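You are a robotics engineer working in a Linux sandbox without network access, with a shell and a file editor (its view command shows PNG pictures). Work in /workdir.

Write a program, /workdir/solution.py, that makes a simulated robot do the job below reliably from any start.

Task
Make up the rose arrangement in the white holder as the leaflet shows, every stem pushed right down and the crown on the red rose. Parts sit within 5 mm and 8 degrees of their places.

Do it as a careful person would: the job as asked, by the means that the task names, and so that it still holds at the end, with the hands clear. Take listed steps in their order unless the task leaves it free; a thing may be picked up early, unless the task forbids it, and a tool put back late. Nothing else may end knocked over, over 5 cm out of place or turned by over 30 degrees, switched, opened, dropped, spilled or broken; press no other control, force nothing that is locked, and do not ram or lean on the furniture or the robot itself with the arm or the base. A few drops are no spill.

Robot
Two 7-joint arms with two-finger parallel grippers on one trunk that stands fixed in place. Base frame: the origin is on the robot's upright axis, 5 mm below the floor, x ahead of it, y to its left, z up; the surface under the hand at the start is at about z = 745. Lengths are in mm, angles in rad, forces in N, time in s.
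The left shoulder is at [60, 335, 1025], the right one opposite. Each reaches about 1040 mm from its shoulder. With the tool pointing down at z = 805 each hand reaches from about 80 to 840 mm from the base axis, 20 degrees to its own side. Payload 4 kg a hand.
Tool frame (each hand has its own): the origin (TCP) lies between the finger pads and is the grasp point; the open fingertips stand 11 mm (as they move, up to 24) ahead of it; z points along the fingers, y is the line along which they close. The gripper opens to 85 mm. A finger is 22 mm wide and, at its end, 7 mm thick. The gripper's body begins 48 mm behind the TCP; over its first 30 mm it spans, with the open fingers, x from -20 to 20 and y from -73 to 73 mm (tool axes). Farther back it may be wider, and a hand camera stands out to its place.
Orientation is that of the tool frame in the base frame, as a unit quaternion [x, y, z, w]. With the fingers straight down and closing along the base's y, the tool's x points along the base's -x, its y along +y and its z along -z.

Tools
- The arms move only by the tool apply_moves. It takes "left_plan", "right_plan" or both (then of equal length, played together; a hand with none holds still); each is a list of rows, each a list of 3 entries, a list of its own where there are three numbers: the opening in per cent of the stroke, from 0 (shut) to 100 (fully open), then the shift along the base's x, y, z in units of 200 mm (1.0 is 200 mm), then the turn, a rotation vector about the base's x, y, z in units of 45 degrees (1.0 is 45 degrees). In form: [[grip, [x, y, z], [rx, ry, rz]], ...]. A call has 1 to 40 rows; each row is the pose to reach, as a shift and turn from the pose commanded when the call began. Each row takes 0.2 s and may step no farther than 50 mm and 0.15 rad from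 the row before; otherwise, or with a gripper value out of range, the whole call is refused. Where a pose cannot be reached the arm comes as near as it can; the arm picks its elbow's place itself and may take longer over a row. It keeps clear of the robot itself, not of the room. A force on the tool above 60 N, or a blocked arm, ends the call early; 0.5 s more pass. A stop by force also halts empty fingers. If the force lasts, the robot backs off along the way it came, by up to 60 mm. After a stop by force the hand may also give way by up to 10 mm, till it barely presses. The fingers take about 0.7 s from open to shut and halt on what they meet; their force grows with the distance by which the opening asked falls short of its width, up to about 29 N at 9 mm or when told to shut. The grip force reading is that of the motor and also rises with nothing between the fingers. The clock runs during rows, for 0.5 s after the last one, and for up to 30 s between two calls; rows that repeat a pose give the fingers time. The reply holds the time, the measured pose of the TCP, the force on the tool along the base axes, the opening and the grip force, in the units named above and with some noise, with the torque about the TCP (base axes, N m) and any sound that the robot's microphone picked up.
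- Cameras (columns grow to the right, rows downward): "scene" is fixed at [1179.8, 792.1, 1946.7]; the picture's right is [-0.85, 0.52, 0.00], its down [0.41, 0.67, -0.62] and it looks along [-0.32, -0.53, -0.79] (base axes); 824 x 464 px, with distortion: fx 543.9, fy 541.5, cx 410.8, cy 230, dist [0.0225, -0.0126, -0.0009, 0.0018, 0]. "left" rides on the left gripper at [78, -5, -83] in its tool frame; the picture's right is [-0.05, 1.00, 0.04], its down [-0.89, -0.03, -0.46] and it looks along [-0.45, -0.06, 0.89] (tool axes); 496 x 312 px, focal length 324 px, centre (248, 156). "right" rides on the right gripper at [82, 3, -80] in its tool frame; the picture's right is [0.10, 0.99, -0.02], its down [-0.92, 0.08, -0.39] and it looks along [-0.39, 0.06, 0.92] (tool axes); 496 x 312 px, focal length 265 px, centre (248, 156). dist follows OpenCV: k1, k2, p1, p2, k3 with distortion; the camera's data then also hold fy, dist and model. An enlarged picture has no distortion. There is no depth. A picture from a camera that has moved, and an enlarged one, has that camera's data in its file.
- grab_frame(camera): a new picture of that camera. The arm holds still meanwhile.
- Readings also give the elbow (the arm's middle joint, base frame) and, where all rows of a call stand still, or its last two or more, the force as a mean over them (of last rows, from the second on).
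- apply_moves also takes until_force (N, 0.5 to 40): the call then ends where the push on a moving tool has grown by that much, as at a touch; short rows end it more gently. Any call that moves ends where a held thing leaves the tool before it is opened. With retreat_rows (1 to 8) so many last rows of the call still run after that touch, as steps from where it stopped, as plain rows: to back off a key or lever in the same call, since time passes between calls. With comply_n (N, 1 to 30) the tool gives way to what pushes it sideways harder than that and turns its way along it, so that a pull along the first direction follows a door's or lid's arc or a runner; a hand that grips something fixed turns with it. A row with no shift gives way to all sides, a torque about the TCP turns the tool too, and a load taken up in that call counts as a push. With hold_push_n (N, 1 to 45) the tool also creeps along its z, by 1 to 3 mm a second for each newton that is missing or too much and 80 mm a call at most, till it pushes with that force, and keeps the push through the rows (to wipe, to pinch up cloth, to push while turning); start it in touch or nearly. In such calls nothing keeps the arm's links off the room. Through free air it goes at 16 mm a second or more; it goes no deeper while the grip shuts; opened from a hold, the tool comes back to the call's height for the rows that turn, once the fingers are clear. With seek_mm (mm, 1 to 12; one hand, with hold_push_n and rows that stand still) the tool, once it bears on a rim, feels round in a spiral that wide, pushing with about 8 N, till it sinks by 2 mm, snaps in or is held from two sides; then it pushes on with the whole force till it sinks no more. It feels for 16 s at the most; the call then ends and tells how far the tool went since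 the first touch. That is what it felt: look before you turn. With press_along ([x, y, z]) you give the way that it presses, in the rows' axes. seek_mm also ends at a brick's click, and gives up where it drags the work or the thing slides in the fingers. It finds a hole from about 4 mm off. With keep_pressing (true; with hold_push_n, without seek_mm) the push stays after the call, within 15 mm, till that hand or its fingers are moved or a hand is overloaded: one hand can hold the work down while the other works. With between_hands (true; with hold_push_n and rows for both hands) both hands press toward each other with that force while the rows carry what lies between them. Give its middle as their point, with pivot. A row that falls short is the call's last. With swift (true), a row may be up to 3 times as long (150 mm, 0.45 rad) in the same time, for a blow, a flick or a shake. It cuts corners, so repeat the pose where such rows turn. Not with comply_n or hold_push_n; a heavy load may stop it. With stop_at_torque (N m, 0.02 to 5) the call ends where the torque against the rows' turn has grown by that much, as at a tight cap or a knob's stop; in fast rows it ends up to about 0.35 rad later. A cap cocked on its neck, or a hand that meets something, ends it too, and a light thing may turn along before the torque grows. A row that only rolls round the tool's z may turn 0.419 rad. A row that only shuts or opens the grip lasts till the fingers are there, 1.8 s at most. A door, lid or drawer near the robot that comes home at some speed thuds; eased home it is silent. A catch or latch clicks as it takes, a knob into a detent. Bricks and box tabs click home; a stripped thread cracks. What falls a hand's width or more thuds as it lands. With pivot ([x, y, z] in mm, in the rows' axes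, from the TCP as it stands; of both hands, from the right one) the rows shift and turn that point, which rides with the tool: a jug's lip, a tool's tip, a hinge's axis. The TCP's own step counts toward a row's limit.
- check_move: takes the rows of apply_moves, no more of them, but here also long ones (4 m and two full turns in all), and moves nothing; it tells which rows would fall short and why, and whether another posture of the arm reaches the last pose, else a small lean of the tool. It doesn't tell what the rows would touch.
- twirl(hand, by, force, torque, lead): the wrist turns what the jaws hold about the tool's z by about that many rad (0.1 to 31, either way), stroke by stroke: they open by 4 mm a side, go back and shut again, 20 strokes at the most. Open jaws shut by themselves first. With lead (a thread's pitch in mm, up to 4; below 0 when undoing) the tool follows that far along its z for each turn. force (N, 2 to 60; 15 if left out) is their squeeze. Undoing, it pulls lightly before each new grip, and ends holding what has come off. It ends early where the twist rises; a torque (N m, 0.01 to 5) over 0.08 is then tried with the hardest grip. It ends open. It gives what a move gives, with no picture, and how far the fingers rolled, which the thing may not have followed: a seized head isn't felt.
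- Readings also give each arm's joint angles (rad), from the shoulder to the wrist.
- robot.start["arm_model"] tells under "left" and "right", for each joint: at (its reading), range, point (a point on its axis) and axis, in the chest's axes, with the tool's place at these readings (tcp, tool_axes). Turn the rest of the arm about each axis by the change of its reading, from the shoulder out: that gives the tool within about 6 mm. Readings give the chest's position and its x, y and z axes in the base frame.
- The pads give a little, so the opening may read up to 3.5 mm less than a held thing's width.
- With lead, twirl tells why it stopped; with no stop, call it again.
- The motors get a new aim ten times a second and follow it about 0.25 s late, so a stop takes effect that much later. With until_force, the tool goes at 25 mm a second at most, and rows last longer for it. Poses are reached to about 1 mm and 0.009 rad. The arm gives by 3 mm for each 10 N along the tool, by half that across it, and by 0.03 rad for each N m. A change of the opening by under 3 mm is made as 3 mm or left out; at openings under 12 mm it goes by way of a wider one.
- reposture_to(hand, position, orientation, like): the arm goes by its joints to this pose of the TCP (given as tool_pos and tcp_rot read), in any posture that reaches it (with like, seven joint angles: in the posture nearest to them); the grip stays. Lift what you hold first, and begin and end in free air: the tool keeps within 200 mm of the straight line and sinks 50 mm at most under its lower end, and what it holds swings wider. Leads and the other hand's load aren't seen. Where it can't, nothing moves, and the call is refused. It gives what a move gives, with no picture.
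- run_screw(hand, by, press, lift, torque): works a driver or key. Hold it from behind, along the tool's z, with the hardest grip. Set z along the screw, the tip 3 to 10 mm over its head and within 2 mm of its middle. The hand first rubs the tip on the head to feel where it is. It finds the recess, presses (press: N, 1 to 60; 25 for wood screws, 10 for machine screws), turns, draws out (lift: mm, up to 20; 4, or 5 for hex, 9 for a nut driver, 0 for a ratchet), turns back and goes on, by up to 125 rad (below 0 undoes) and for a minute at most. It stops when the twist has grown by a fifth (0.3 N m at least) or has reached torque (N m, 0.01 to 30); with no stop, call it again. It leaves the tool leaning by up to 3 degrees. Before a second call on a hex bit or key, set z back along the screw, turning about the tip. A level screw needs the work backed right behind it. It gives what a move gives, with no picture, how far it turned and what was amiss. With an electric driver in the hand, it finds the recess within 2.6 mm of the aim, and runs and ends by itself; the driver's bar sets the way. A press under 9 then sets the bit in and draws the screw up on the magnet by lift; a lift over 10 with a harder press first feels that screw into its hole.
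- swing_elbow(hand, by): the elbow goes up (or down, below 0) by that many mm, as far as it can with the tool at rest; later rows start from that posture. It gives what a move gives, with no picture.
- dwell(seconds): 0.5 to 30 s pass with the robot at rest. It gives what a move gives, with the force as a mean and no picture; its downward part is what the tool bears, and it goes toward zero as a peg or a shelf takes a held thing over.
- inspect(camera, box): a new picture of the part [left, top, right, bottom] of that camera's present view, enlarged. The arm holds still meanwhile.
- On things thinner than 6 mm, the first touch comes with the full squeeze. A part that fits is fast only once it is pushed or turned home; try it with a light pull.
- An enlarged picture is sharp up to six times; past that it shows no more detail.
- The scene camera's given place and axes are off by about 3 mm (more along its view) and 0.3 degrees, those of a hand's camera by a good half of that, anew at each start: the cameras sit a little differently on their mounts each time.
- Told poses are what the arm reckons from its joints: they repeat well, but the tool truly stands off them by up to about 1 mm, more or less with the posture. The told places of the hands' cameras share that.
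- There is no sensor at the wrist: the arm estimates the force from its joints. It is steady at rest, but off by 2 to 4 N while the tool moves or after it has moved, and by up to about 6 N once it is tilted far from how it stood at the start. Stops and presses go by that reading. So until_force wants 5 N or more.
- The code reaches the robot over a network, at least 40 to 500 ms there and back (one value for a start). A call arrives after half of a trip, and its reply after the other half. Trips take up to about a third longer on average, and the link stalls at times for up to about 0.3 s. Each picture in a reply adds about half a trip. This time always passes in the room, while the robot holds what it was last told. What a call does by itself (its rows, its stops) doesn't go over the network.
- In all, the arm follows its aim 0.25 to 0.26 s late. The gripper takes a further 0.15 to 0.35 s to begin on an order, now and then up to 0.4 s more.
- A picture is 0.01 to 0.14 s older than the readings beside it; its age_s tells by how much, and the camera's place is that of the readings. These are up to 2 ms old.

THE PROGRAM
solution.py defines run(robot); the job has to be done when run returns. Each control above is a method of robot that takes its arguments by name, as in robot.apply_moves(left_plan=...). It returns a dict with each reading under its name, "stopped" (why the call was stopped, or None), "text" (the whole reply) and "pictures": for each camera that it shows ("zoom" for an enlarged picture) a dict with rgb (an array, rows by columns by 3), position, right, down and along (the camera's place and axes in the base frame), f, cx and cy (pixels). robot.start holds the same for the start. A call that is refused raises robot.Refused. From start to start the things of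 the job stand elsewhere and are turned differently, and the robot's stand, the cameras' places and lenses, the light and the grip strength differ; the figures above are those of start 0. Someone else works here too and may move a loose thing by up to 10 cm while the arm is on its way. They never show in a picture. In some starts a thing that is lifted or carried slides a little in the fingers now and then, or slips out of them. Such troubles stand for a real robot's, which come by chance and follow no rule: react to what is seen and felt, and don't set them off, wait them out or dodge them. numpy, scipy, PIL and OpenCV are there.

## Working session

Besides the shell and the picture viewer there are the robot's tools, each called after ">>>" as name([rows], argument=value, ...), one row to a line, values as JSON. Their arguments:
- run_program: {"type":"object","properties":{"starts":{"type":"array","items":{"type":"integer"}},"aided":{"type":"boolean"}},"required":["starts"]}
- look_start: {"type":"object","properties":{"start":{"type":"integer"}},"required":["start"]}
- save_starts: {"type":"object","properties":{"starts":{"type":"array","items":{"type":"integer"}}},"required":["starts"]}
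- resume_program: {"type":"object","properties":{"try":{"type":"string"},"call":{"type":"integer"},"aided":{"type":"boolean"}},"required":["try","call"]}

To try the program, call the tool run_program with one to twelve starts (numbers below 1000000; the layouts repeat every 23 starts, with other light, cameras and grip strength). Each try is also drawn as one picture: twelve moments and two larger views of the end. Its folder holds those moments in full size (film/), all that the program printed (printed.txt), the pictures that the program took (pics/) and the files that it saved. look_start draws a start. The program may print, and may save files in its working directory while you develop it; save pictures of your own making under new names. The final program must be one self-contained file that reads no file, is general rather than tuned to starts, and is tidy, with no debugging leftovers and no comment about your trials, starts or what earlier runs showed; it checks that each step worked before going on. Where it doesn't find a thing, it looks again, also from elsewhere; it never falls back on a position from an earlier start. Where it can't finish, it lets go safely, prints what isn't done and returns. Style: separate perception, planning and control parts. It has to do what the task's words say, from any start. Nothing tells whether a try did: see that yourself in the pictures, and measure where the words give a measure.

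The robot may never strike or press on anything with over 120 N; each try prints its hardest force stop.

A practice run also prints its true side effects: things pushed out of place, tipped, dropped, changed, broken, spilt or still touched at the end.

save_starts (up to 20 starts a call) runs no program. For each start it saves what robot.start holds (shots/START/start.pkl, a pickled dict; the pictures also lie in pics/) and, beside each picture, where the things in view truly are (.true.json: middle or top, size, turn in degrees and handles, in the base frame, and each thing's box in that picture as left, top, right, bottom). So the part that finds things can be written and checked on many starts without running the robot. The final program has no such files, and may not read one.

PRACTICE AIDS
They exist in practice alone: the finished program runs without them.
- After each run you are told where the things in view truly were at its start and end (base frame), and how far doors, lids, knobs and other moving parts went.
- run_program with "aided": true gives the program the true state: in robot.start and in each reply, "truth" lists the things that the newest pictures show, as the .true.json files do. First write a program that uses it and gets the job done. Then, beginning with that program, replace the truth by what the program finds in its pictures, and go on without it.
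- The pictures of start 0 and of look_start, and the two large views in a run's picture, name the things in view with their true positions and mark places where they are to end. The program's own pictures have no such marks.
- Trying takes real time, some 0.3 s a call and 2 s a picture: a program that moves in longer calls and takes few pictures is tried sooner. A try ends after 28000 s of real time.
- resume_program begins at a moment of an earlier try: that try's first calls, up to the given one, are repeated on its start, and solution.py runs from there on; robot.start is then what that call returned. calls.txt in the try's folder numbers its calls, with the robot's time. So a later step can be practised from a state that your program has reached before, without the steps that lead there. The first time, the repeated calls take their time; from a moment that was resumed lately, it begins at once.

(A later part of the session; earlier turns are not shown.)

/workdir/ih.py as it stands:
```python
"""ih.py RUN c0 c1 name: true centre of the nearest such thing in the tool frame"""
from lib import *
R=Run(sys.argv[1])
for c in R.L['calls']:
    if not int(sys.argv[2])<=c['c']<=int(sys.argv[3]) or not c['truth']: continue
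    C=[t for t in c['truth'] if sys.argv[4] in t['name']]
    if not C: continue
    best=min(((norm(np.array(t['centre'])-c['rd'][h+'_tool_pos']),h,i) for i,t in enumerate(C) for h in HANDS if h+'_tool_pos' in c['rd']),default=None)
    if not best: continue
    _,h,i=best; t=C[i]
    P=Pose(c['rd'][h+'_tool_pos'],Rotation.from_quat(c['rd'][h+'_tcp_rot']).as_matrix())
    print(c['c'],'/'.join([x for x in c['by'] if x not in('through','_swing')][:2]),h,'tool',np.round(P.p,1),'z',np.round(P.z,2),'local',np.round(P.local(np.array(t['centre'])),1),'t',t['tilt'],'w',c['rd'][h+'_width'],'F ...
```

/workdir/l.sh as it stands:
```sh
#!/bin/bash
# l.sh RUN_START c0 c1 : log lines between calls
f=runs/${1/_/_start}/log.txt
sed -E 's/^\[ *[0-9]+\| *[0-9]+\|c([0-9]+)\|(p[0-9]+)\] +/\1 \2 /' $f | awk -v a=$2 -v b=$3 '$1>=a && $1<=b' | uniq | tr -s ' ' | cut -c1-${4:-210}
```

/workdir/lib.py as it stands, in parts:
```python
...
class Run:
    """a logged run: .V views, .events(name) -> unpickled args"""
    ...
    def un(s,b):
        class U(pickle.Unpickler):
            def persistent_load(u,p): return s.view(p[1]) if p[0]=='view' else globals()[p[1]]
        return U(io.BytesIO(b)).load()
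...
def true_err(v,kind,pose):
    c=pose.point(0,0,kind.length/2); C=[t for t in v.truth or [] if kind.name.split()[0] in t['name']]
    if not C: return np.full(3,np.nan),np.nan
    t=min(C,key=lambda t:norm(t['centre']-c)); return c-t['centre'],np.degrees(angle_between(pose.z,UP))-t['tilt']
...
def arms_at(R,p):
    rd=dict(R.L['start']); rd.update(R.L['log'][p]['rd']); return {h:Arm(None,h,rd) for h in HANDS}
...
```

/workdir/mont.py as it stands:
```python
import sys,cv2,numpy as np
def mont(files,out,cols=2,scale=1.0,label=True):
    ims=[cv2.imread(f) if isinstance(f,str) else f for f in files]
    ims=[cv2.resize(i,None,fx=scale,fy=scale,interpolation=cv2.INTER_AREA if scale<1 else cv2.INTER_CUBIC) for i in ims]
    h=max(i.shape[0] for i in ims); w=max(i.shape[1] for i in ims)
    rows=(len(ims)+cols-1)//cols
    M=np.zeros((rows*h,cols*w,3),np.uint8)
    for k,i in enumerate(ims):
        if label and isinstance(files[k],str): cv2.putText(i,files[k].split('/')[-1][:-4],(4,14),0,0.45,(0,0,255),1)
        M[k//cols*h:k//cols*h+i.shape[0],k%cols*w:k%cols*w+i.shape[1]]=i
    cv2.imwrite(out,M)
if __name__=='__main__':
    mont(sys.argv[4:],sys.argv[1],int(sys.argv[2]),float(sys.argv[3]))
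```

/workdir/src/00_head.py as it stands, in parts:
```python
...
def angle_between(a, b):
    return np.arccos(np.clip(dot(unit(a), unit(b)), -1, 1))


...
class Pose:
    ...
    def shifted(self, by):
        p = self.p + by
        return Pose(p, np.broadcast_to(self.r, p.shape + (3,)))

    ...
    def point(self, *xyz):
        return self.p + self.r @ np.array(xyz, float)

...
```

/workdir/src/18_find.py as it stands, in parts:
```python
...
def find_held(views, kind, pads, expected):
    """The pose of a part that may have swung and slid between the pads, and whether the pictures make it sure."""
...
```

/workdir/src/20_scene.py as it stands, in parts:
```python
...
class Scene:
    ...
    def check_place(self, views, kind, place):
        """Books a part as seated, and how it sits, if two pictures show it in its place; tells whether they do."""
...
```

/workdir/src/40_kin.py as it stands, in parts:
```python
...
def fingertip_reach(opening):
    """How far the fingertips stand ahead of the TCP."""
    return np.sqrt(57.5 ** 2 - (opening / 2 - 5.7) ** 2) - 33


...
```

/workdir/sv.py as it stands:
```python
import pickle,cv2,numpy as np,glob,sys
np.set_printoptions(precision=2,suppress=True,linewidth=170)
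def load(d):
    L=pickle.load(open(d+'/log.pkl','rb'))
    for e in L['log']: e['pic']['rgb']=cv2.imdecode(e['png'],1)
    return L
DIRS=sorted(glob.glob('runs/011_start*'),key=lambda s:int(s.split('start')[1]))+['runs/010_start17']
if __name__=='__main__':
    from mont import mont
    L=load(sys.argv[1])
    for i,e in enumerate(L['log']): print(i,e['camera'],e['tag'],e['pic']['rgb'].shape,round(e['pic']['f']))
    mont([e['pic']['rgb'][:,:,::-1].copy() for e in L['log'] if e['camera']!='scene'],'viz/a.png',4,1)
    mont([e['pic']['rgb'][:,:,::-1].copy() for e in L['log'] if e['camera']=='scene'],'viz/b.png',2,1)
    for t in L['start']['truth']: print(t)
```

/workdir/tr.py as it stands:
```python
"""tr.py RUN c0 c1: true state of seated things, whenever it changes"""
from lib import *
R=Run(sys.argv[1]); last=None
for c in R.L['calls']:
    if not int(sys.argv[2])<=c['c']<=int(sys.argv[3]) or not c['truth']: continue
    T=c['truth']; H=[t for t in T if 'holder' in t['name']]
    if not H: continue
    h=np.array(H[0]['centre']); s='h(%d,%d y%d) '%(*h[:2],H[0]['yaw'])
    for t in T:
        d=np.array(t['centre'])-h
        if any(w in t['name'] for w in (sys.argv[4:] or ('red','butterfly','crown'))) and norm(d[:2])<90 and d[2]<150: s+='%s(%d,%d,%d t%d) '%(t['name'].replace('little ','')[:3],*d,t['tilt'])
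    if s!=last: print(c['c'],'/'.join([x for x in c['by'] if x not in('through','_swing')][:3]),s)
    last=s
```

```bash
cd /workdir && cat lib.py v.py src/62_cameras.py | head -150; python3 ih.py 020_65 582 600 butterfly | cut -c1-160; python3 v.py 020_68 116-119
```

```text
import glob as _g
for _f in sorted(_g.glob('/workdir/src/*.py')): exec(compile(open(_f).read(),_f,'exec'))
from sv import load,DIRS
from mont import mont
import sys,time,pickle
def views_of(L):
    M={n:Mounting() for n in HANDS+('scene',)}
    V=[]
    for e in L['log']:
        v=View(e['pic'],M[e['camera']],abs(e['pic']['f']-L['start']['pictures'][e['camera']]['f'])>1); v.tag=e['tag']; v.rd=e['rd']; v.camera=e['camera']; V.append(v)
    return V,M
def truth(L,n): return [t for t in L['start']['truth'] if n in t['name']]
def bgr(v): return v.rgb[:,:,::-1].copy()
def grey(m): return cv2.cvtColor((np.clip(np.nan_to_num(m),0,1)*255).astype(np.uint8),cv2.COLOR_GRAY2BGR)
def survey(d):
    L=load(d); V,M=views_of(L); ho=truth(L,'holder')[0]
    H=Holder(np.array([*ho['centre'][:2],844.])+[15,-15,0]); S=[]
    for v in V:
        if v.project(H.top)[1]<1.2 or not v.shows(H.top): continue
        s=Sighting(v,H,45,0.1 if S else np.pi/3)
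        if len(s.numbers)>=6: S.append(s); H.top,H.yaw=s.top,s.yaw
    calibrate(H,S,M); return L,V,H
def dots(im,v,pts,c=(0,0,255),r=1,k=1):
    for p in v.project(np.reshape(pts,(-1,3)))[0]:
        if np.abs(p).max()<5000: cv2.circle(im,tuple(((p*k+(k-1)/2)*16).round().astype(int)),int(r*16),c,-1,cv2.LINE_AA,4)
def draw(v,things,k=1):
    im=cv2.resize(bgr(v),None,fx=k,fy=k,interpolation=cv2.INTER_CUBIC)
    for t in things:
        if t is None: continue
        for s in t.solids():
            if isinstance(s,Lathe):
                if isinstance(t.kind,Frill): dots(im,v,t.pose.place(t.kind.radius*heading(circle(40))+t.kind.middle*UP),(0,0,255),1,k)
                else: dots(im,v,outline(v,s.pose[None],s.section,24)[0],(255,0,0) if 'red' in t.kind.name else (0,0,255),1,k)
            elif isinstance(s,Rod): dots(im,v,np.linspace(s.a,s.b,4),(255,0,255),1,k)
            else: dots(im,v,s.pose.place(np.array(np.meshgrid(*[[-1,1]]*3)).reshape(3,-1).T*s.half),(255,0,0),1.5,k)
    return im
def compare(L,things):
    T=[t for t in L['start']['truth'] if 'holder' not in t['name'] and any(w in t['name'] for w in ('rose','butterfly','crown','frill','stem block'))]; out=[]
    for t in things:
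        if t is None: out.append('NONE'); continue
        if t.kind.name=='leaflet': continue
        c=t.pose.point(0,0,t.kind.half[2] if t.kind.name=='block' else t.kind.length/2); C=[x for x in T if t.kind.name.split()[0] in x['name']]
        x=min(C,key=lambda x:norm(x['centre']-c)) if C else None
        if x is None or norm(x['centre']-c)>15: out.append('EXTRA %s %s'%(t.kind.name,c.round())); continue
        T.remove(x); out.append('%s%.1f/%d'%(t.kind.name[:3],norm(x['centre']-c),np.degrees(angle_between(t.pose.z,UP))-x['tilt']))
    return ' '.join(out+['MISSING %s %s t%d'%(x['name'],x['centre'],x['tilt']) for x in T])
import io
class Run:
    """a logged run: .V views, .events(name) -> unpickled args"""
    def __init__(s,d):
        if not d.startswith('runs/'): d='runs/'+d.replace('_','_start')
        s.d=d; s.L=pickle.load(open(d+'/log.pkl','rb')); s.cache={}; s.M=s.un(s.L['mountings'])
        if not hasattr(s.M['left'],'casts'):
            for m in s.M.values(): m.casts={False:[],True:[]}
            f0={}
            for i,e in enumerate(s.L['log']):
                e['enlarged']=abs(f0.setdefault(e['camera'],e['pic']['f'])-e['pic']['f'])>1
                if i<30: s.view(i)
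    def view(s,i):
        if i not in s.cache:
            if len(s.cache)>40: s.cache.clear()
            e=s.L['log'][i]; v=View(dict(e['pic'],rgb=cv2.imdecode(e['png'],1)),s.M[e['camera']],e['enlarged']); v.tag,v.rd,v.camera,v.truth,v.index=e['tag'],e['rd'],e['camera'],e['truth'],i; s.cache[i]=v
        return s.cache[i]
    def un(s,b):
        class U(pickle.Unpickler):
            def persistent_load(u,p): return s.view(p[1]) if p[0]=='view' else globals()[p[1]]
        return U(io.BytesIO(b)).load()
    def events(s,name,p=None):
        for n,pi,c,b in s.L['events']:
            if n==name and (p is None or pi in np.atleast_1d(p)): yield pi,s.un(b)
    def event(s,name,p): return list(s.events(name,p))[-1][1]
def label(im,t): cv2.putText(im,str(t),(4,16),0,0.55,(0,0,255),1,cv2.LINE_AA); return im
def fitw(im,w=496,h=330):
    k=min(w/im.shape[1],h/im.shape[0]); return cv2.resize(im,None,fx=k,fy=k,interpolation=cv2.INTER_AREA)
def show(ims,cols=3,out='viz/a.png'):
    import os
    if os.path.exists(out): os.remove(out)
    mont(ims,out,cols,1)
def true_err(v,kind,pose):
    c=pose.point(0,0,kind.length/2); C=[t for t in v.truth or [] if kind.name.split()[0] in t['name']]
    if not C: return np.full(3,np.nan),np.nan
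    t=min(C,key=lambda t:norm(t['centre']-c)); return c-t['centre'],np.degrees(angle_between(pose.z,UP))-t['tilt']
def judge(T):
    """offsets of true middles from the true places"""
    g=lambda n:[t for t in T if n in t['name']]
    if not g('holder'): return 'no holder'
    ho=g('holder')[0]; H=Holder(np.array([*ho['centre'][:2],ho['foot_top_z'][1]],float)); H.scale=s=ho['size'][0]/180; H.yaw=np.radians(ho['yaw']); S=Scene(H); out=[]
    for n,k in (('frill',S.frill),('cream',S.cream),('red stem',S.red),('butterfly',S.butterfly),('crown',S.crown)):
        for t in g(n):
            if norm((t['centre']-H.top)[:2])>110: continue
            P=[H.holes[p]-H.DEPTH*s*UP if k.stem else S.foot+71*s*UP if p=='frill' else H.top+(113.7-42.4-13.4)*s*UP for p in S.steps[k]]
            E=[t['centre']-p-k.length/2*UP for p in P]; j=np.argmin(norm(E))
            out.append('%s%.1f/%d'%(n[:3],norm(E[j]),t['tilt'])+('y%d'%round(np.degrees(wrap(np.radians(t['yaw'])-H.yaw-H.ANGLES[S.steps[k][j]]-np.pi/2,np.pi))) if k is S.butterfly else ''))
    return ' '.join(out)
def crop(im,v,point,k,w=496,h=330):
    c=(v.project(point)[0]*k).astype(int).clip(0,np.array(im.shape[1::-1])); B=cv2.copyMakeBorder(im,600,600,600,600,0); return B[c[1]+600-h//2:c[1]+600+h//2,c[0]+600-w//2:c[0]+600+w//2].copy()
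def zoom(v,things,point,k=3,w=496,h=330): return label(crop(draw(v,things,k),v,point,k,w,h),v.index)
def tone(v,point,t,k=3,w=496,h=330,g=1): return crop(cv2.resize(grey(v.tones[...,t]*g),None,fx=k,fy=k),v,point,k,w,h)
def arms_at(R,p):
    rd=dict(R.L['start']); rd.update(R.L['log'][p]['rd']); return {h:Arm(None,h,rd) for h in HANDS}
def scene_at(R,p):
    e=[e for e in R.L['events'] if e[0] in ('pick','seat') and e[1]<=p][-1]; return R.un(e[3])[0].scene
from lib import *
R=Run(sys.argv[1]); I=[j for a in sys.argv[2:] for j in (range(int(a.split('-')[0]),int(a.split('-')[1])+1) if '-' in a else [int(a)])]
show([label(fitw(bgr(R.view(i)),*((496,330) if len(I)<10 else (400,260))),'%d %s %s'%(i,R.view(i).camera,R.view(i).tag)) for i in I],3 if len(I)<10 else 4)


class Cameras:
    """Takes pictures."""

    def __init__(self, robot, arms):
        self.robot, self.arms = robot, arms
        self.mountings = {hand: arms[hand].mounting for hand in HANDS} | {"scene": Mounting()}
        given = robot.start["pictures"]
        self.first = {name: self._view(given[name], name) if name in given else self.whole(name) for name in self.mountings}
        self.mounts = {hand: arms[hand].pose.inverse() @ self.first[hand].told for hand in HANDS}
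        self.eye = self.first["scene"].told.p

    def _view(self, picture, camera, enlarged=False):
        return View(picture, self.mountings[camera], enlarged)

    def whole(self, camera):
        return self._view(self.robot.grab_frame(camera=camera)["pictures"][camera], camera)

    def close_up(self, camera, points, margin):
        """An enlarged picture that takes in the points and a margin (mm) round them."""
        lens = self.first[camera]
        told = self.arms[camera].pose @ self.mounts[camera] if camera in HANDS else lens.told
        pixels, scale = lens.project(np.atleast_2d(points), lens.mounting.correct(told))
        low = np.clip((pixels - margin * scale[:, None]).min(axis=0), 0, lens.size - 40)
        high = np.clip((pixels + margin * scale[:, None]).max(axis=0), low + 40, lens.size)
        if np.max((high - low) / lens.size) > 0.9:
            return self.whole(camera)
        box = [int(value) for value in (*low, *high)]
        return self._view(self.robot.inspect(camera=camera, box=box)["pictures"]["zoom"], camera, True)
582 grip/_grasp right tool [710.7  71.1 930. ] z [ 0.15  0.32 -0.94] local [18.7  0.  59.3] t 5 w 5.1 F [0.8, -2.7, 3.1]
583 line/take right tool [709.3  70.6 983.8] z [ 0.15  0.32 -0.94] local [29.5  0.3 81.8] t 4 w 3.2 F [-0.4, -2.6, -0.3]
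584 line/travel right tool [ 709.5   70.6 1007.7] z [ 0.15  0.31 -0.94] local [28.4  0.7 82. ] t 4 w 3.2 F [0.0, -4.1, 0.6]
585 travel/_travel right tool [ 788.1  -13.4 1128.8] z [ 0.5   0.25 -0.83] local [29.1  1.9 79. ] t 21 w 3.2 F [1.5, -5.0, 0.5]
586 travel/_travel right tool [726.3 -34.8 988.5] z [ 0.19  0.29 -0.94] local [29.4  0.7 82.4] t 2 w 3.2 F [0.7, -4.1, 2.2]
588 push/travel right tool [731.1 -27.2 965.4] z [ 0.18  0.29 -0.94] local [29.7  0.1 82.2] t 2 w 3.2 F [0.8, -4.5, 0.4]
591 line/travel right tool [728.9 -30.8 977.2] z [ 0.18  0.29 -0.94] local [29.   0.3 82.2] t 2 w 3.2 F [-0.5, -4.2, -0.1]
592 travel/_travel right tool [ 717.6 -111.7  956.4] z [ 0.15  0.27 -0.95] local [27.4 -0.8 83. ] t 0 w 3.2 F [0.1, -2.2, 0.6]
594 push/travel right tool [ 718.2 -112.3  933.3] z [ 0.14  0.27 -0.95] local [27.8 -0.9 83.8] t 1 w 3.2 F [0.1, -1.9, 0.9]
595 line/_insert right tool [ 717.6 -111.7  923.7] z [ 0.15  0.27 -0.95] local [27.  -0.7 83.4] t 1 w 3.2 F [-1.3, -3.4, 1.6]
596 line/_insert right tool [ 718.4 -112.4  919.5] z [ 0.15  0.27 -0.95] local [27.6 -0.4 83. ] t 2 w 3.2 F [0.0, -3.2, 0.6]
598 push/_insert right tool [ 717.9 -112.3  902.2] z [ 0.15  0.27 -0.95] local [27.4 -0.5 83.8] t 3 w 3.2 F [0.0, -3.0, 2.0]
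599 grip/push right tool [ 717.8 -112.6  902.2] z [ 0.15  0.27 -0.95] local [27.5 -1.  83.8] t 3 w 3.2 F [-0.6, -3.6, 1.6]
600 grip/let_go right tool [ 717.7 -112.2  902.2] z [ 0.15  0.27 -0.95] local [29.8  6.4 83.1] t 1 w 16.7 F [-0.7, -2.8, 1.5]
```

```bash
cd /workdir && python3 tr.py 020_65 395 790 butterfly red | cut -c1-150 | grep -v "_insert/seat\|travel" | head -70; ./l.sh 020_65 395 800 150 | grep "CHECK\|STOP\|!" | head -50
```

```text
395 close_up/_close_up/_confirm h(656,94 y-108) red(-2,0,67 t3) 
417 _in_reach/push/_insert h(656,94 y-108) red(-2,0,67 t3) but(-14,67,127 t0) 
419 grip/let_go/_release h(656,94 y-108) red(-2,0,67 t3) but(-16,71,77 t3) 
420 line/let_go/_release h(656,94 y-108) red(-2,0,67 t3) but(-15,72,78 t3) 
452 line/push/_insert h(656,94 y-108) red(-2,0,67 t3) but(65,-21,78 t0) but(-15,72,78 t3) 
453 grip/let_go/_release h(656,94 y-108) red(-2,0,67 t3) but(61,-20,78 t2) but(-15,72,78 t3) 
454 line/let_go/_release h(656,94 y-108) red(-2,0,67 t3) but(61,-26,78 t4) but(-15,72,78 t3) 
485 _in_reach/push/_insert h(656,94 y-108) red(-2,0,67 t3) but(61,-26,78 t4) but(-51,-45,130 t0) but(-15,72,78 t3) 
487 grip/let_go/_release h(656,94 y-108) red(-2,0,67 t3) but(60,-26,78 t4) but(-51,-45,78 t0) but(-15,72,78 t3) 
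503 line/take/_transfer h(656,94 y-108) red(-2,0,67 t3) but(59,-27,132 t4) but(-52,-44,78 t0) but(-15,72,78 t3) 
566 grip/let_go/_release h(656,94 y-108) red(-2,0,67 t3) but(60,-20,77 t4) but(-52,-44,78 t0) but(-15,72,78 t3) 
567 line/let_go/_release h(656,94 y-108) red(-2,0,67 t3) but(60,-22,78 t4) but(-52,-44,78 t0) but(-15,72,78 t3) 
582 grip/_grasp/take h(656,94 y-108) red(-2,0,67 t3) but(59,-21,78 t5) but(-52,-44,78 t0) but(-15,72,78 t3) 
583 line/take/_transfer h(656,94 y-108) red(-2,0,67 t3) but(58,-24,107 t4) but(-52,-44,78 t0) but(-15,72,78 t3) 
646 _in_reach/push/_insert h(656,94 y-108) red(-2,0,67 t3) but(63,-21,129 t0) but(-52,-44,78 t0) but(-15,72,78 t3) 
672 grip/_grasp/take h(656,94 y-108) red(-2,0,67 t3) but(63,-20,78 t1) but(-52,-44,78 t0) but(-15,73,77 t4) 
673 line/take/_transfer h(656,94 y-108) red(-2,0,67 t3) but(63,-20,78 t1) but(-52,-44,78 t0) but(-15,74,133 t4) 
739 grip/let_go/_release h(656,94 y-108) red(-2,0,67 t3) but(63,-20,78 t1) but(-52,-44,78 t0) but(-12,63,78 t2) 
740 line/let_go/_release h(656,94 y-108) red(-2,0,67 t3) but(63,-20,78 t1) but(-52,-44,78 t0) but(-18,63,78 t3) 
755 line/take/_transfer h(656,94 y-108) red(-2,0,67 t3) but(63,-20,78 t1) but(-52,-44,78 t0) but(-19,62,133 t3) 
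424 p102 CHECK butterfly 7 True but^(640,166,918 t2|78/74) None flaws -0.5 5.2 2.8 ERR [-0.5 -1.5 -0.4] tilt 2.5/3 yaw 0 | seat ERR [-0.1 -4.5 0.1] ti
458 p109 CHECK butterfly 9 True but^(714,69,918 t2|73/71) leaning flaws -0.2 5.8 2.8 ERR [-0.6 3.5 -0. ] tilt 2.7/4 yaw -1 | seat ERR [2. 5.7 0.1] til
461 p111 CHECK butterfly 9 True but^(714,69,918 t2|74/69) leaning flaws -0.5 5.7 2.7 ERR [-0.4 3.5 -0.3] tilt 2.7/4 yaw -1 | seat ERR [2. 5.7 0.1] til
492 p118 CHECK butterfly 8 True but^(604,48,918 t0|70/55) None flaws -0.5 1.5 0.9 ERR [-0.4 0.3 -0.4] tilt 0.6/0 yaw 0 | seat ERR [-1.1 0.9 0.1] tilt 
570 p135 CHECK butterfly 9 True but^(711,75,919 t3|72/63) leaning flaws 0.3 7.3 3.6 ERR [-1.1 2.9 0.5] tilt 3.4/4 yaw -1 | seat ERR [3. 1.7 0.1] tilt 
573 p137 CHECK butterfly 9 True but^(711,74,918 t3|68/63) leaning flaws -0.0 7.6 3.6 ERR [-1.4 2.1 0.2] tilt 3.5/4 yaw -1 | seat ERR [3. 1.7 0.1] tilt
653 p154 CHECK butterfly 9 True but^(718,75,918 t0|76/71) None flaws -0.3 1.6 2.5 ERR [-0.3 0.5 -0.2] tilt 0.8/1 yaw -1 | seat ERR [ 0. -0.3 0.1] tilt
656 p156 CHECK butterfly 7 True but^(640,166,918 t2|82/78) leaning flaws -0.5 5.4 3.2 ERR [-0.6 -1.4 -0.4] tilt 2.6/3 yaw 1 | seat ERR [-0.1 -4.5 0.1]
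656 p156 CHECK butterfly 8 True but^(604,49,918 t0|62/23) None flaws -0.7 0.8 2.1 ERR [ 0.4 -0.3 -0.6] tilt 0.3/0 yaw 2 | seat ERR [-0.1 -0.1 0.1] til
656 p156 CHECK butterfly 9 True but^(718,72,918 t0|66/53) None flaws -0.4 1.5 1.4 ERR [-0.1 -1.2 -0.3] tilt 0.7/1 yaw 0 | seat ERR [ 0. -0.3 0.1] tilt
659 p158 CHECK butterfly 7 True but^(640,167,918 t2|76/76) leaning flaws -0.2 5.7 2.7 ERR [-0.6 -1.2 -0.1] tilt 2.7/3 yaw -1 | seat ERR [-0.1 -4.5 0.1
662 p160 CHECK butterfly 7 True but^(639,167,918 t3|77/74) leaning flaws -0.7 6.6 3.3 ERR [-1. -0.8 -0.5] tilt 3.2/3 yaw -0 | seat ERR [-0.1 -4.5 0.1]
710 p171 ! NoWay the butterfly lies a little otherwise
714 p172 ! NoWay the butterfly lies a little otherwise
744 p179 CHECK butterfly 7 True but^(637,156,918 t2|76/68) leaning flaws -0.5 5.7 3.6 ERR [ 0.9 1.9 -0.4] tilt 2.7/3 yaw -1 | seat ERR [2.9 4.5 0.1] t
747 p181 CHECK butterfly 7 True but^(637,156,918 t2|82/77) leaning flaws -0.5 5.7 3.8 ERR [ 0.9 1.9 -0.4] tilt 2.7/3 yaw -1 | seat ERR [2.9 4.5 0.1] t
```

View /workdir/viz/a.png

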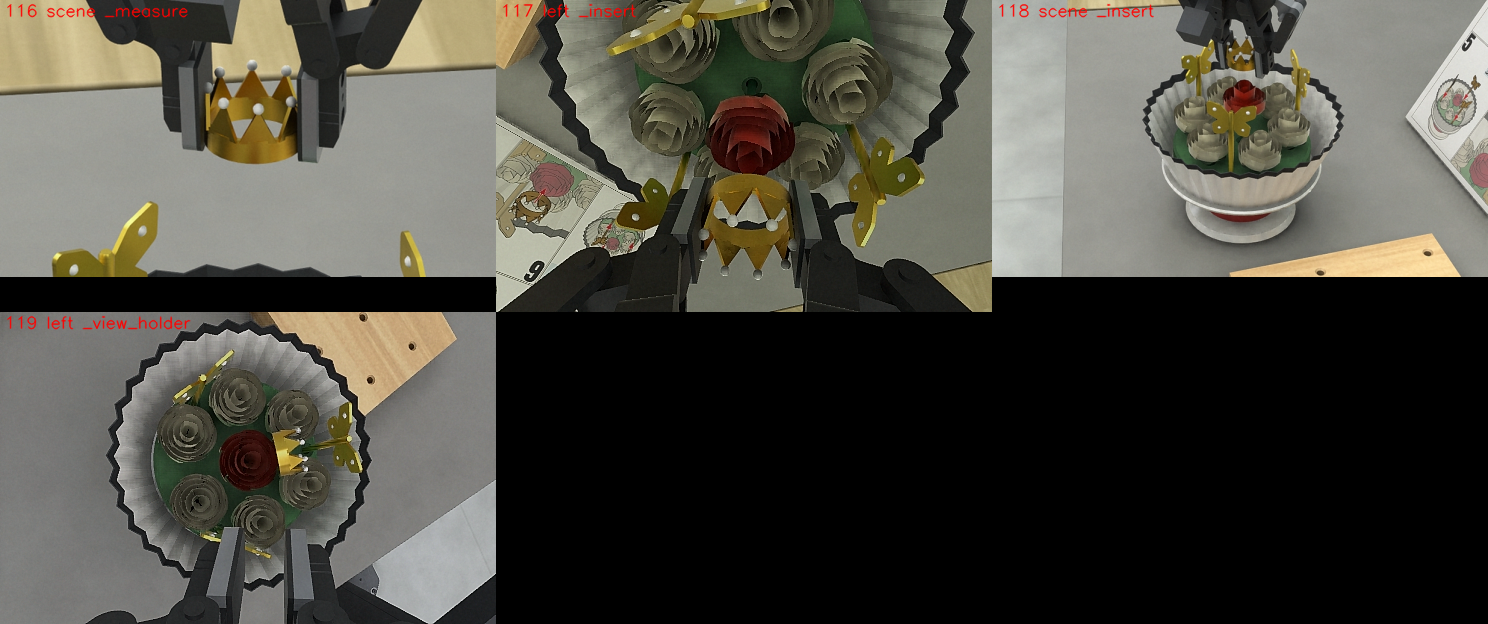

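View /workdir/start0/pics/000_scene.png

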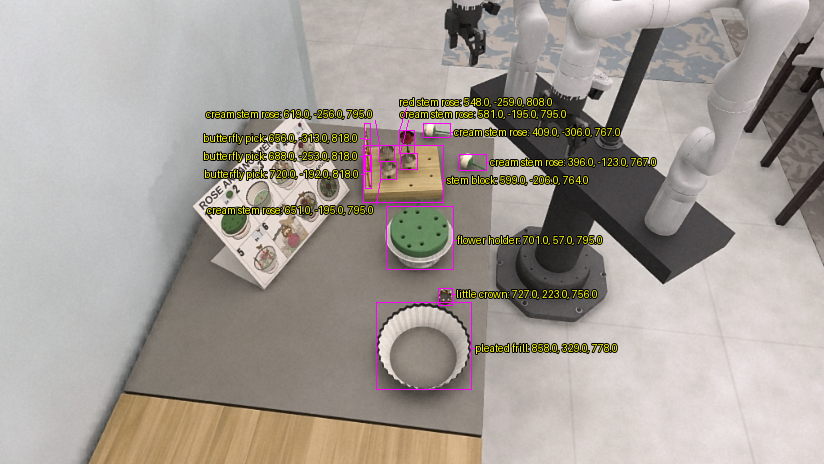

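```bash
cd /workdir && ls start0 start0/pics runs/020_start65 runs/020_start65/film | head -50; cat start0/pics/000_scene.json | head -c 1500; echo; ls shots/0/pics; python3 -c "
import json
T=json.load(open('shots/0/pics/'+[f for f in __import__('os').listdir('shots/0/pics') if 'scene' in f and 'true' in f][0]))
print(str(T)[:2500])"; tail -c 2500 runs/020_start65/printed.txt
```

```text
runs/020_start65:
calls.txt
film
film.png
log.pkl
log.txt
pics
printed.txt
solution.py

runs/020_start65/film:
00_0s.png
01_57s.png
02_99s.png
03_203s.png
04_288s.png
05_450s.png
06_620s.png
07_909s.png
08_1065s.png
09_1314s.png
10_1539s.png
11_1774s.png

start0:
pics

start0/pics:
000_left.json
000_left.png
000_right.json
000_right.png
000_scene.json
000_scene.png
{"position": [1179.8, 792.1, 1946.7], "right": [-0.8542, 0.5199, 0.0], "down": [0.4096, 0.673, -0.6158], "along": [-0.3202, -0.526, -0.7879], "f": 543.9, "cx": 410.8, "cy": 230.0, "fy": 541.5, "dist": [0.0225, -0.0126, -0.0009, 0.0018, 0], "model": "radial", "age_s": 0.101}
000_left.json
000_left.png
000_left.true.json
000_right.json
000_right.png
000_right.true.json
000_scene.json
000_scene.png
000_scene.true.json
{'time_s': 0.0, 'things': [{'name': 'flower holder', 'centre': [701.0, 57.0, 795.0], 'size': [180.0, 180.0, 99.0], 'yaw': -56.0, 'tilt': 0, 'foot_top_z': [745.0, 844.0], 'box': [386, 206, 453, 269]}, {'name': 'pleated frill', 'centre': [858.0, 329.0, 778.0], 'size': [218.0, 218.0, 66.0], 'yaw': -150.0, 'tilt': 0, 'foot_top_z': [745.0, 811.0], 'box': [376, 302, 471, 389]}, {'name': 'cream stem rose', 'centre': [396.0, -123.0, 767.0], 'size': [44.0, 44.0, 89.0], 'yaw': 24.0, 'tilt': 90, 'foot_top_z': [745.0, 790.0], 'box': [459, 154, 486, 170]}, {'name': 'cream stem rose', 'centre': [409.0, -306.0, 767.0], 'size': [44.0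, 44.0, 89.0], 'yaw': -133.0, 'tilt': 90, 'foot_top_z': [739.0, 794.0], 'box': [423, 123, 450, 137]}, {'name': 'cream stem rose', 'centre': [658.0, -44.0, 783.0], 'size': [44.0, 44.0, 89.0], 'yaw': 163.0, 'tilt': 137, 'foot_top_z': [732.0, 834.0]}, {'name': 'cream stem rose', 'centre': [581.0, -195.0, 795.0], 'size': [44.0, 44.0, 89.0], 'yaw': 162.0, 'tilt': 5, 'foot_top_z': [748.0, 842.0], 'box': [400, 153, 417, 169]}, {'name': 'cream stem rose', 'centre': [651.0, -195.0, 795.0], 'size': [44.0, 44.0, 89.0], 'yaw': -63.0, 'tilt': 2, 'foot_top_z': [750.0, 841.0], 'box': [380, 161, 396, 179]}, {'name': 'cream stem rose', 'centre': [619.0, -256.0, 795.0], 'size': [44.0, 44.0, 89.0], 'yaw': -6.0, 'tilt': 2, 'foot_top_z': [750.0, 841.0], 'box': [379, 145, 394, 161]}, {'name': 'red stem rose', 'centre': [548.0, -259.0, 808.0], 'size': [44.0, 44.0, 114.0], 'yaw': -111.0, 'tilt': 3, 'foot_top_z': [750.0, 865.0], 'box': [399, 130, 414, 153]}, {'name': 'butterfly pick', 'centre': [720.0, -192.0, 818.0], 'size': [49.0, 5.0, 134.0], 'yaw': -118.0, 'tilt': 3, 'foot_top_z': [751.0, 885.0], 'box': [365, 155, 371, 188]}, {'name': 'butterfly pick', 'centre': [688.0, -253.0, 818.0], 'size': [49.0, 5.0, 134.0], 'yaw': -118.0, 'tilt': 3, 'foot_top_z': [751.0, 885.0], 'box': [364, 139, 370, 171]}, {'name': 'butterfly pick', 'centre': [656.0, -313.0, 818.0], 'size': [49.0, 5.0, 134.0], 'yaw': -118.0, 'tilt': 3, 'foot_top_z': [751.0, 885.0], 'box': [364, 123, 370, 155]}, {'name': 'little crown', 'centre': [727.0, 223.0, 756.0], 'size': [36.0, 36.0, 21.0], 'yaw': -138.0, 'tilt': 0, 'foot_top_z': [745.0, 766.0], 'box': [438, 288, 452, 305]}, {'name': 'stem block', 'centre': [599.0, -206.0, 764.0], 'size': [189.0, 227.0, 38.0], 'yaw': -118.0, 'tilt': 0, 'foot_top_z': [745.0, 783.0], 'box': [363,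 145, 443, 202]}]}
The arrangement is complete.
```

```bash
cd /workdir && cat > t_hover.py <<'EOF'
from lib import *
np.set_printoptions(precision=1,suppress=True)
for name in sys.argv[1:]:
    R=Run(name); E=R.L['events']
    for i,(n,p,c,b) in enumerate(E):
        if n=='track_holder' and R.L['log'][p-1]['tag']=='_insert':
            e=[e for e in E[:i] if e[0]=='seat'][-1]; pl,hand,joints,load,_=R.un(e[3])
            if load.kind.name!='crown': continue
            scene,views=R.un(b); arm=arms_at(R,p-1)[hand]; arm.mounting=R.M[hand]; arm.load=load
            old=scene.seated[0].pose; t=time.time()
            ok=scene.check_place(views,scene.red,0); new=scene.seated[0]
            pads=arm.pose.shifted((fingertip_reach(arm.width)-10)*arm.pose.z)
            pose,sure=find_held(views,load.kind,pads,arm.part)
            print(name,p,'red',ok,'%.2f/%.2f'%(new.best,new.second),'top moved',new.pose.point(0,0,113)-old.point(0,0,113),'| crown',sure,'moved',pose.p-arm.part.p,'%.1f'%np.degrees(angle_between(pose.z,arm.part.z)),'err old',true_err(views[0],load.kind,arm.part)[0],'new',true_err(views[0],load.kind,pose)[0],'%.0fs'%(time.time()-t))
EOF
python3 t_hover.py 020_68 020_64 020_65 020_66 019_61 019_64 2>&1 | head -30
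```

```text
020_68 119 red True 0.79/0.61 top moved [-0.3 -1.1  0.1] | crown True moved [-1.9 -2.6  8.5] 2.6 err old [ 1.3  1.2 -8.3] new [-0.3 -1.1  0.2] 1s
020_64 151 red True 0.71/0.70 top moved [-1.1 -1.5 -1.2] | crown True moved [ 1.  -0.6  0.2] 2.8 err old [-0.3 -0.2 -0.6] new [ 0.3 -0.4 -0.5] 1s
020_64 162 red True 0.73/0.69 top moved [-0.  -1.5 -0.3] | crown True moved [ 0.6  0.1 -0. ] 2.7 err old [ 0.8 -0.3 -0.4] new [ 0.8 -0.1 -0.5] 1s
020_64 173 red True 0.71/0.69 top moved [-0.  -2.  -0.9] | crown True moved [ 1.   0.1 -0.4] 3.5 err old [ 0.3 -1.1 -0.7] new [ 0.7 -0.7 -1.1] 1s
020_65 209 red True 0.63/0.57 top moved [ 0.6 -0.  -0.1] | crown True moved [-2.7 -1.4  2.4] 1.4 err old [ 2.7  1.1 -1.9] new [ 0.  -0.   0.5] 1s
020_65 230 red True 0.60/0.48 top moved [ 0.3 -3.   1.2] | crown True moved [-1.6  1.  -0.4] 3.0 err old [ 0.1 -0.6  0.4] new [-0.9  0.2  0.1] 1s
020_65 237 red True 0.58/0.49 top moved [-0.4 -2.  -0.4] | crown True moved [-0.6  0.3  0.3] 1.8 err old [-1.3 -0.1 -0.6] new [-1.6  0.1 -0.3] 1s
020_66 185 red True 0.78/0.69 top moved [-1.5  1.4  1.3] | crown True moved [-0.3 -0.9  0.9] 0.4 err old [-0.9  0.9 -0.7] new [-1.1  0.   0.2] 1s
019_61 139 red True 0.73/0.62 top moved [ 0.4  0.2 -0.4] | crown True moved [ 0.9 -1.2  0.3] 3.3 err old [-1.2  0.5  2. ] new [-0.8 -0.3  2.3] 1s
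019_64 212 red True 0.71/0.71 top moved [ 0.2 -0.8 -0.7] | crown True moved [-0.7 -0.7  0.3] 2.4 err old [-0.2 -0.3 -0.9] new [-0.5 -0.6 -0.6] 1s
```

```bash
cd /workdir && ls -d runs/01[2-9]* runs/02* | wc -l; grep -l "slipped" runs/*/log.txt | head; grep -h "! Trouble\|! NoWay" runs/01[4-9]*/log.txt runs/02*/log.txt | sed -E 's/^\[[^]]*\] +//' | cut -c1-70 | sort | uniq -c | sort -rn | head -20; grep -H "slipped" runs/*/log.txt | grep '!' | cut -c1-140 | head; cat src/14_holder.py | sed -n 1,40p; cat sub.py
```

```text
52
runs/013_start54/log.txt
   1552 ! NoWay there is no clear way for the left arm
   1458 ! NoWay there is no clear way for the right arm
     38 ! NoWay the butterfly lies a little otherwise
     17 ! NoWay the right arm has no room to change its posture
     12 ! Trouble the holder wasn't found
     10 ! Trouble no crown is to be seen
      6 ! NoWay the left arm has no room to change its posture
      6 ! NoWay the left arm can't change its posture: it found no way there; 
      4 ! Trouble there is no place to lay the cream rose down
      3 ! Trouble the left hand met something on its way
      3 ! Trouble the cream rose isn't seen where it was
      2 ! Trouble the right arm was stopped on its way: stopped in row 1 (righ
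      2 ! Trouble the grasp on the crown failed
      2 ! Trouble the frill isn't seen where it was
      2 ! NoWay the right arm can't change its posture: it found no way there;
      1 ! Trouble there is no way to take a crown
      1 ! Trouble the left arm was stopped on its way: stopped in row 9 (right
      1 ! Trouble the left arm was stopped on its way: stopped in row 3 (right
      1 ! Trouble the left arm was stopped on its way: stopped in row 2 (right
      1 ! Trouble the left arm was stopped on its way: stopped in row 16 (righ
runs/013_start54/log.txt:[ 827| 809|c449|p101]   ! Trouble the butterfly has slipped out of the left hand


# ---------------------------------------------------------------- Perception: the holder and the cameras' errors

class Holder:
    """The holder, by the middle of its foam's top. All things of the set are of one scale with it."""

    HEIGHT, DISH, FOAM, DEPTH, CHAMFER = 99.4, 71.0, 75.0, 42.4, 2.5
    CENTRE, RING, OUTER = [0], [1, 2, 3, 4, 5, 6], [7, 8, 9]
    RADII = np.array([0] + [53.0] * 6 + [65.3] * 3)
    ANGLES = np.radians([0, 0, 60, 120, 180, 240, 300, 90, 210, 330])

    def __init__(self, top):
        self.top, self.yaw, self.scale = top, 0.0, 1.0

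    table = property(lambda self: self.top[2] - self.HEIGHT * self.scale)
    holes = property(lambda self: self.top + self.scale * self.RADII[:, None] * heading(self.ANGLES + self.yaw))

    def solids(self):
        foot = Pose([*self.top[:2], self.table], np.eye(3))
        sections = ([(0, 0), (76, 0), (76, 8), (0, 14)], [(0, 10), (50, 10), (68, 58), (0, 58)],
                    [(0, 56), (78, 56), (90, 69), (90, 73), (0, 73)], [(0, 70), (77, 70), (76, 99.4), (0, 99.4)])
        return [Lathe(foot, self.scale * np.array(section)) for section in sections]


def find_foam(views):
    """Places where a picture shows a green patch as large as the foam, the likeliest first."""
    found = []
    for view in views:
        for pixels in blobs(view.tones[..., GREEN] > 0.15):
            if len(pixels) > 200:
                points = view.at_height(pixels, USUAL_TABLE + Holder.HEIGHT - 8)
                width = 4 * np.sqrt(np.abs(np.linalg.eigvalsh(np.cov(points[:, :2].T))))
                if width[0] > 70 and 120 < width[1] < 215 and norm(points.mean(axis=0)[:2]) < 1100:
                    found.append((np.abs(width - 2 * Holder.FOAM).sum(), points.mean(axis=0)))
    return [np.array([*place[:2], USUAL_TABLE + Holder.HEIGHT]) for _, place in sorted(found, key=lambda f: f[0])]


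def foam_holes(view, scale):
    """Pixels of dark round spots with green all round, in a picture of so many pixels a millimetre."""
def sub(f,a,b,n=1):
    import glob
    if not f.endswith('.py'): f=glob.glob('/workdir/src/'+f+'*')[0]
    s=open(f).read(); assert a in s,(f,a); open(f,'w').write(s.replace(a,b) if n==0 else s.replace(a,b,n))
def cut(f,a,b,new):
    import glob
    f=glob.glob('/workdir/src/'+f+'*')[0]; s=open(f).read(); i=s.index(a); j=s.index(b,i) if b else len(s); open(f,'w').write(s[:i]+new+s[j:])
```

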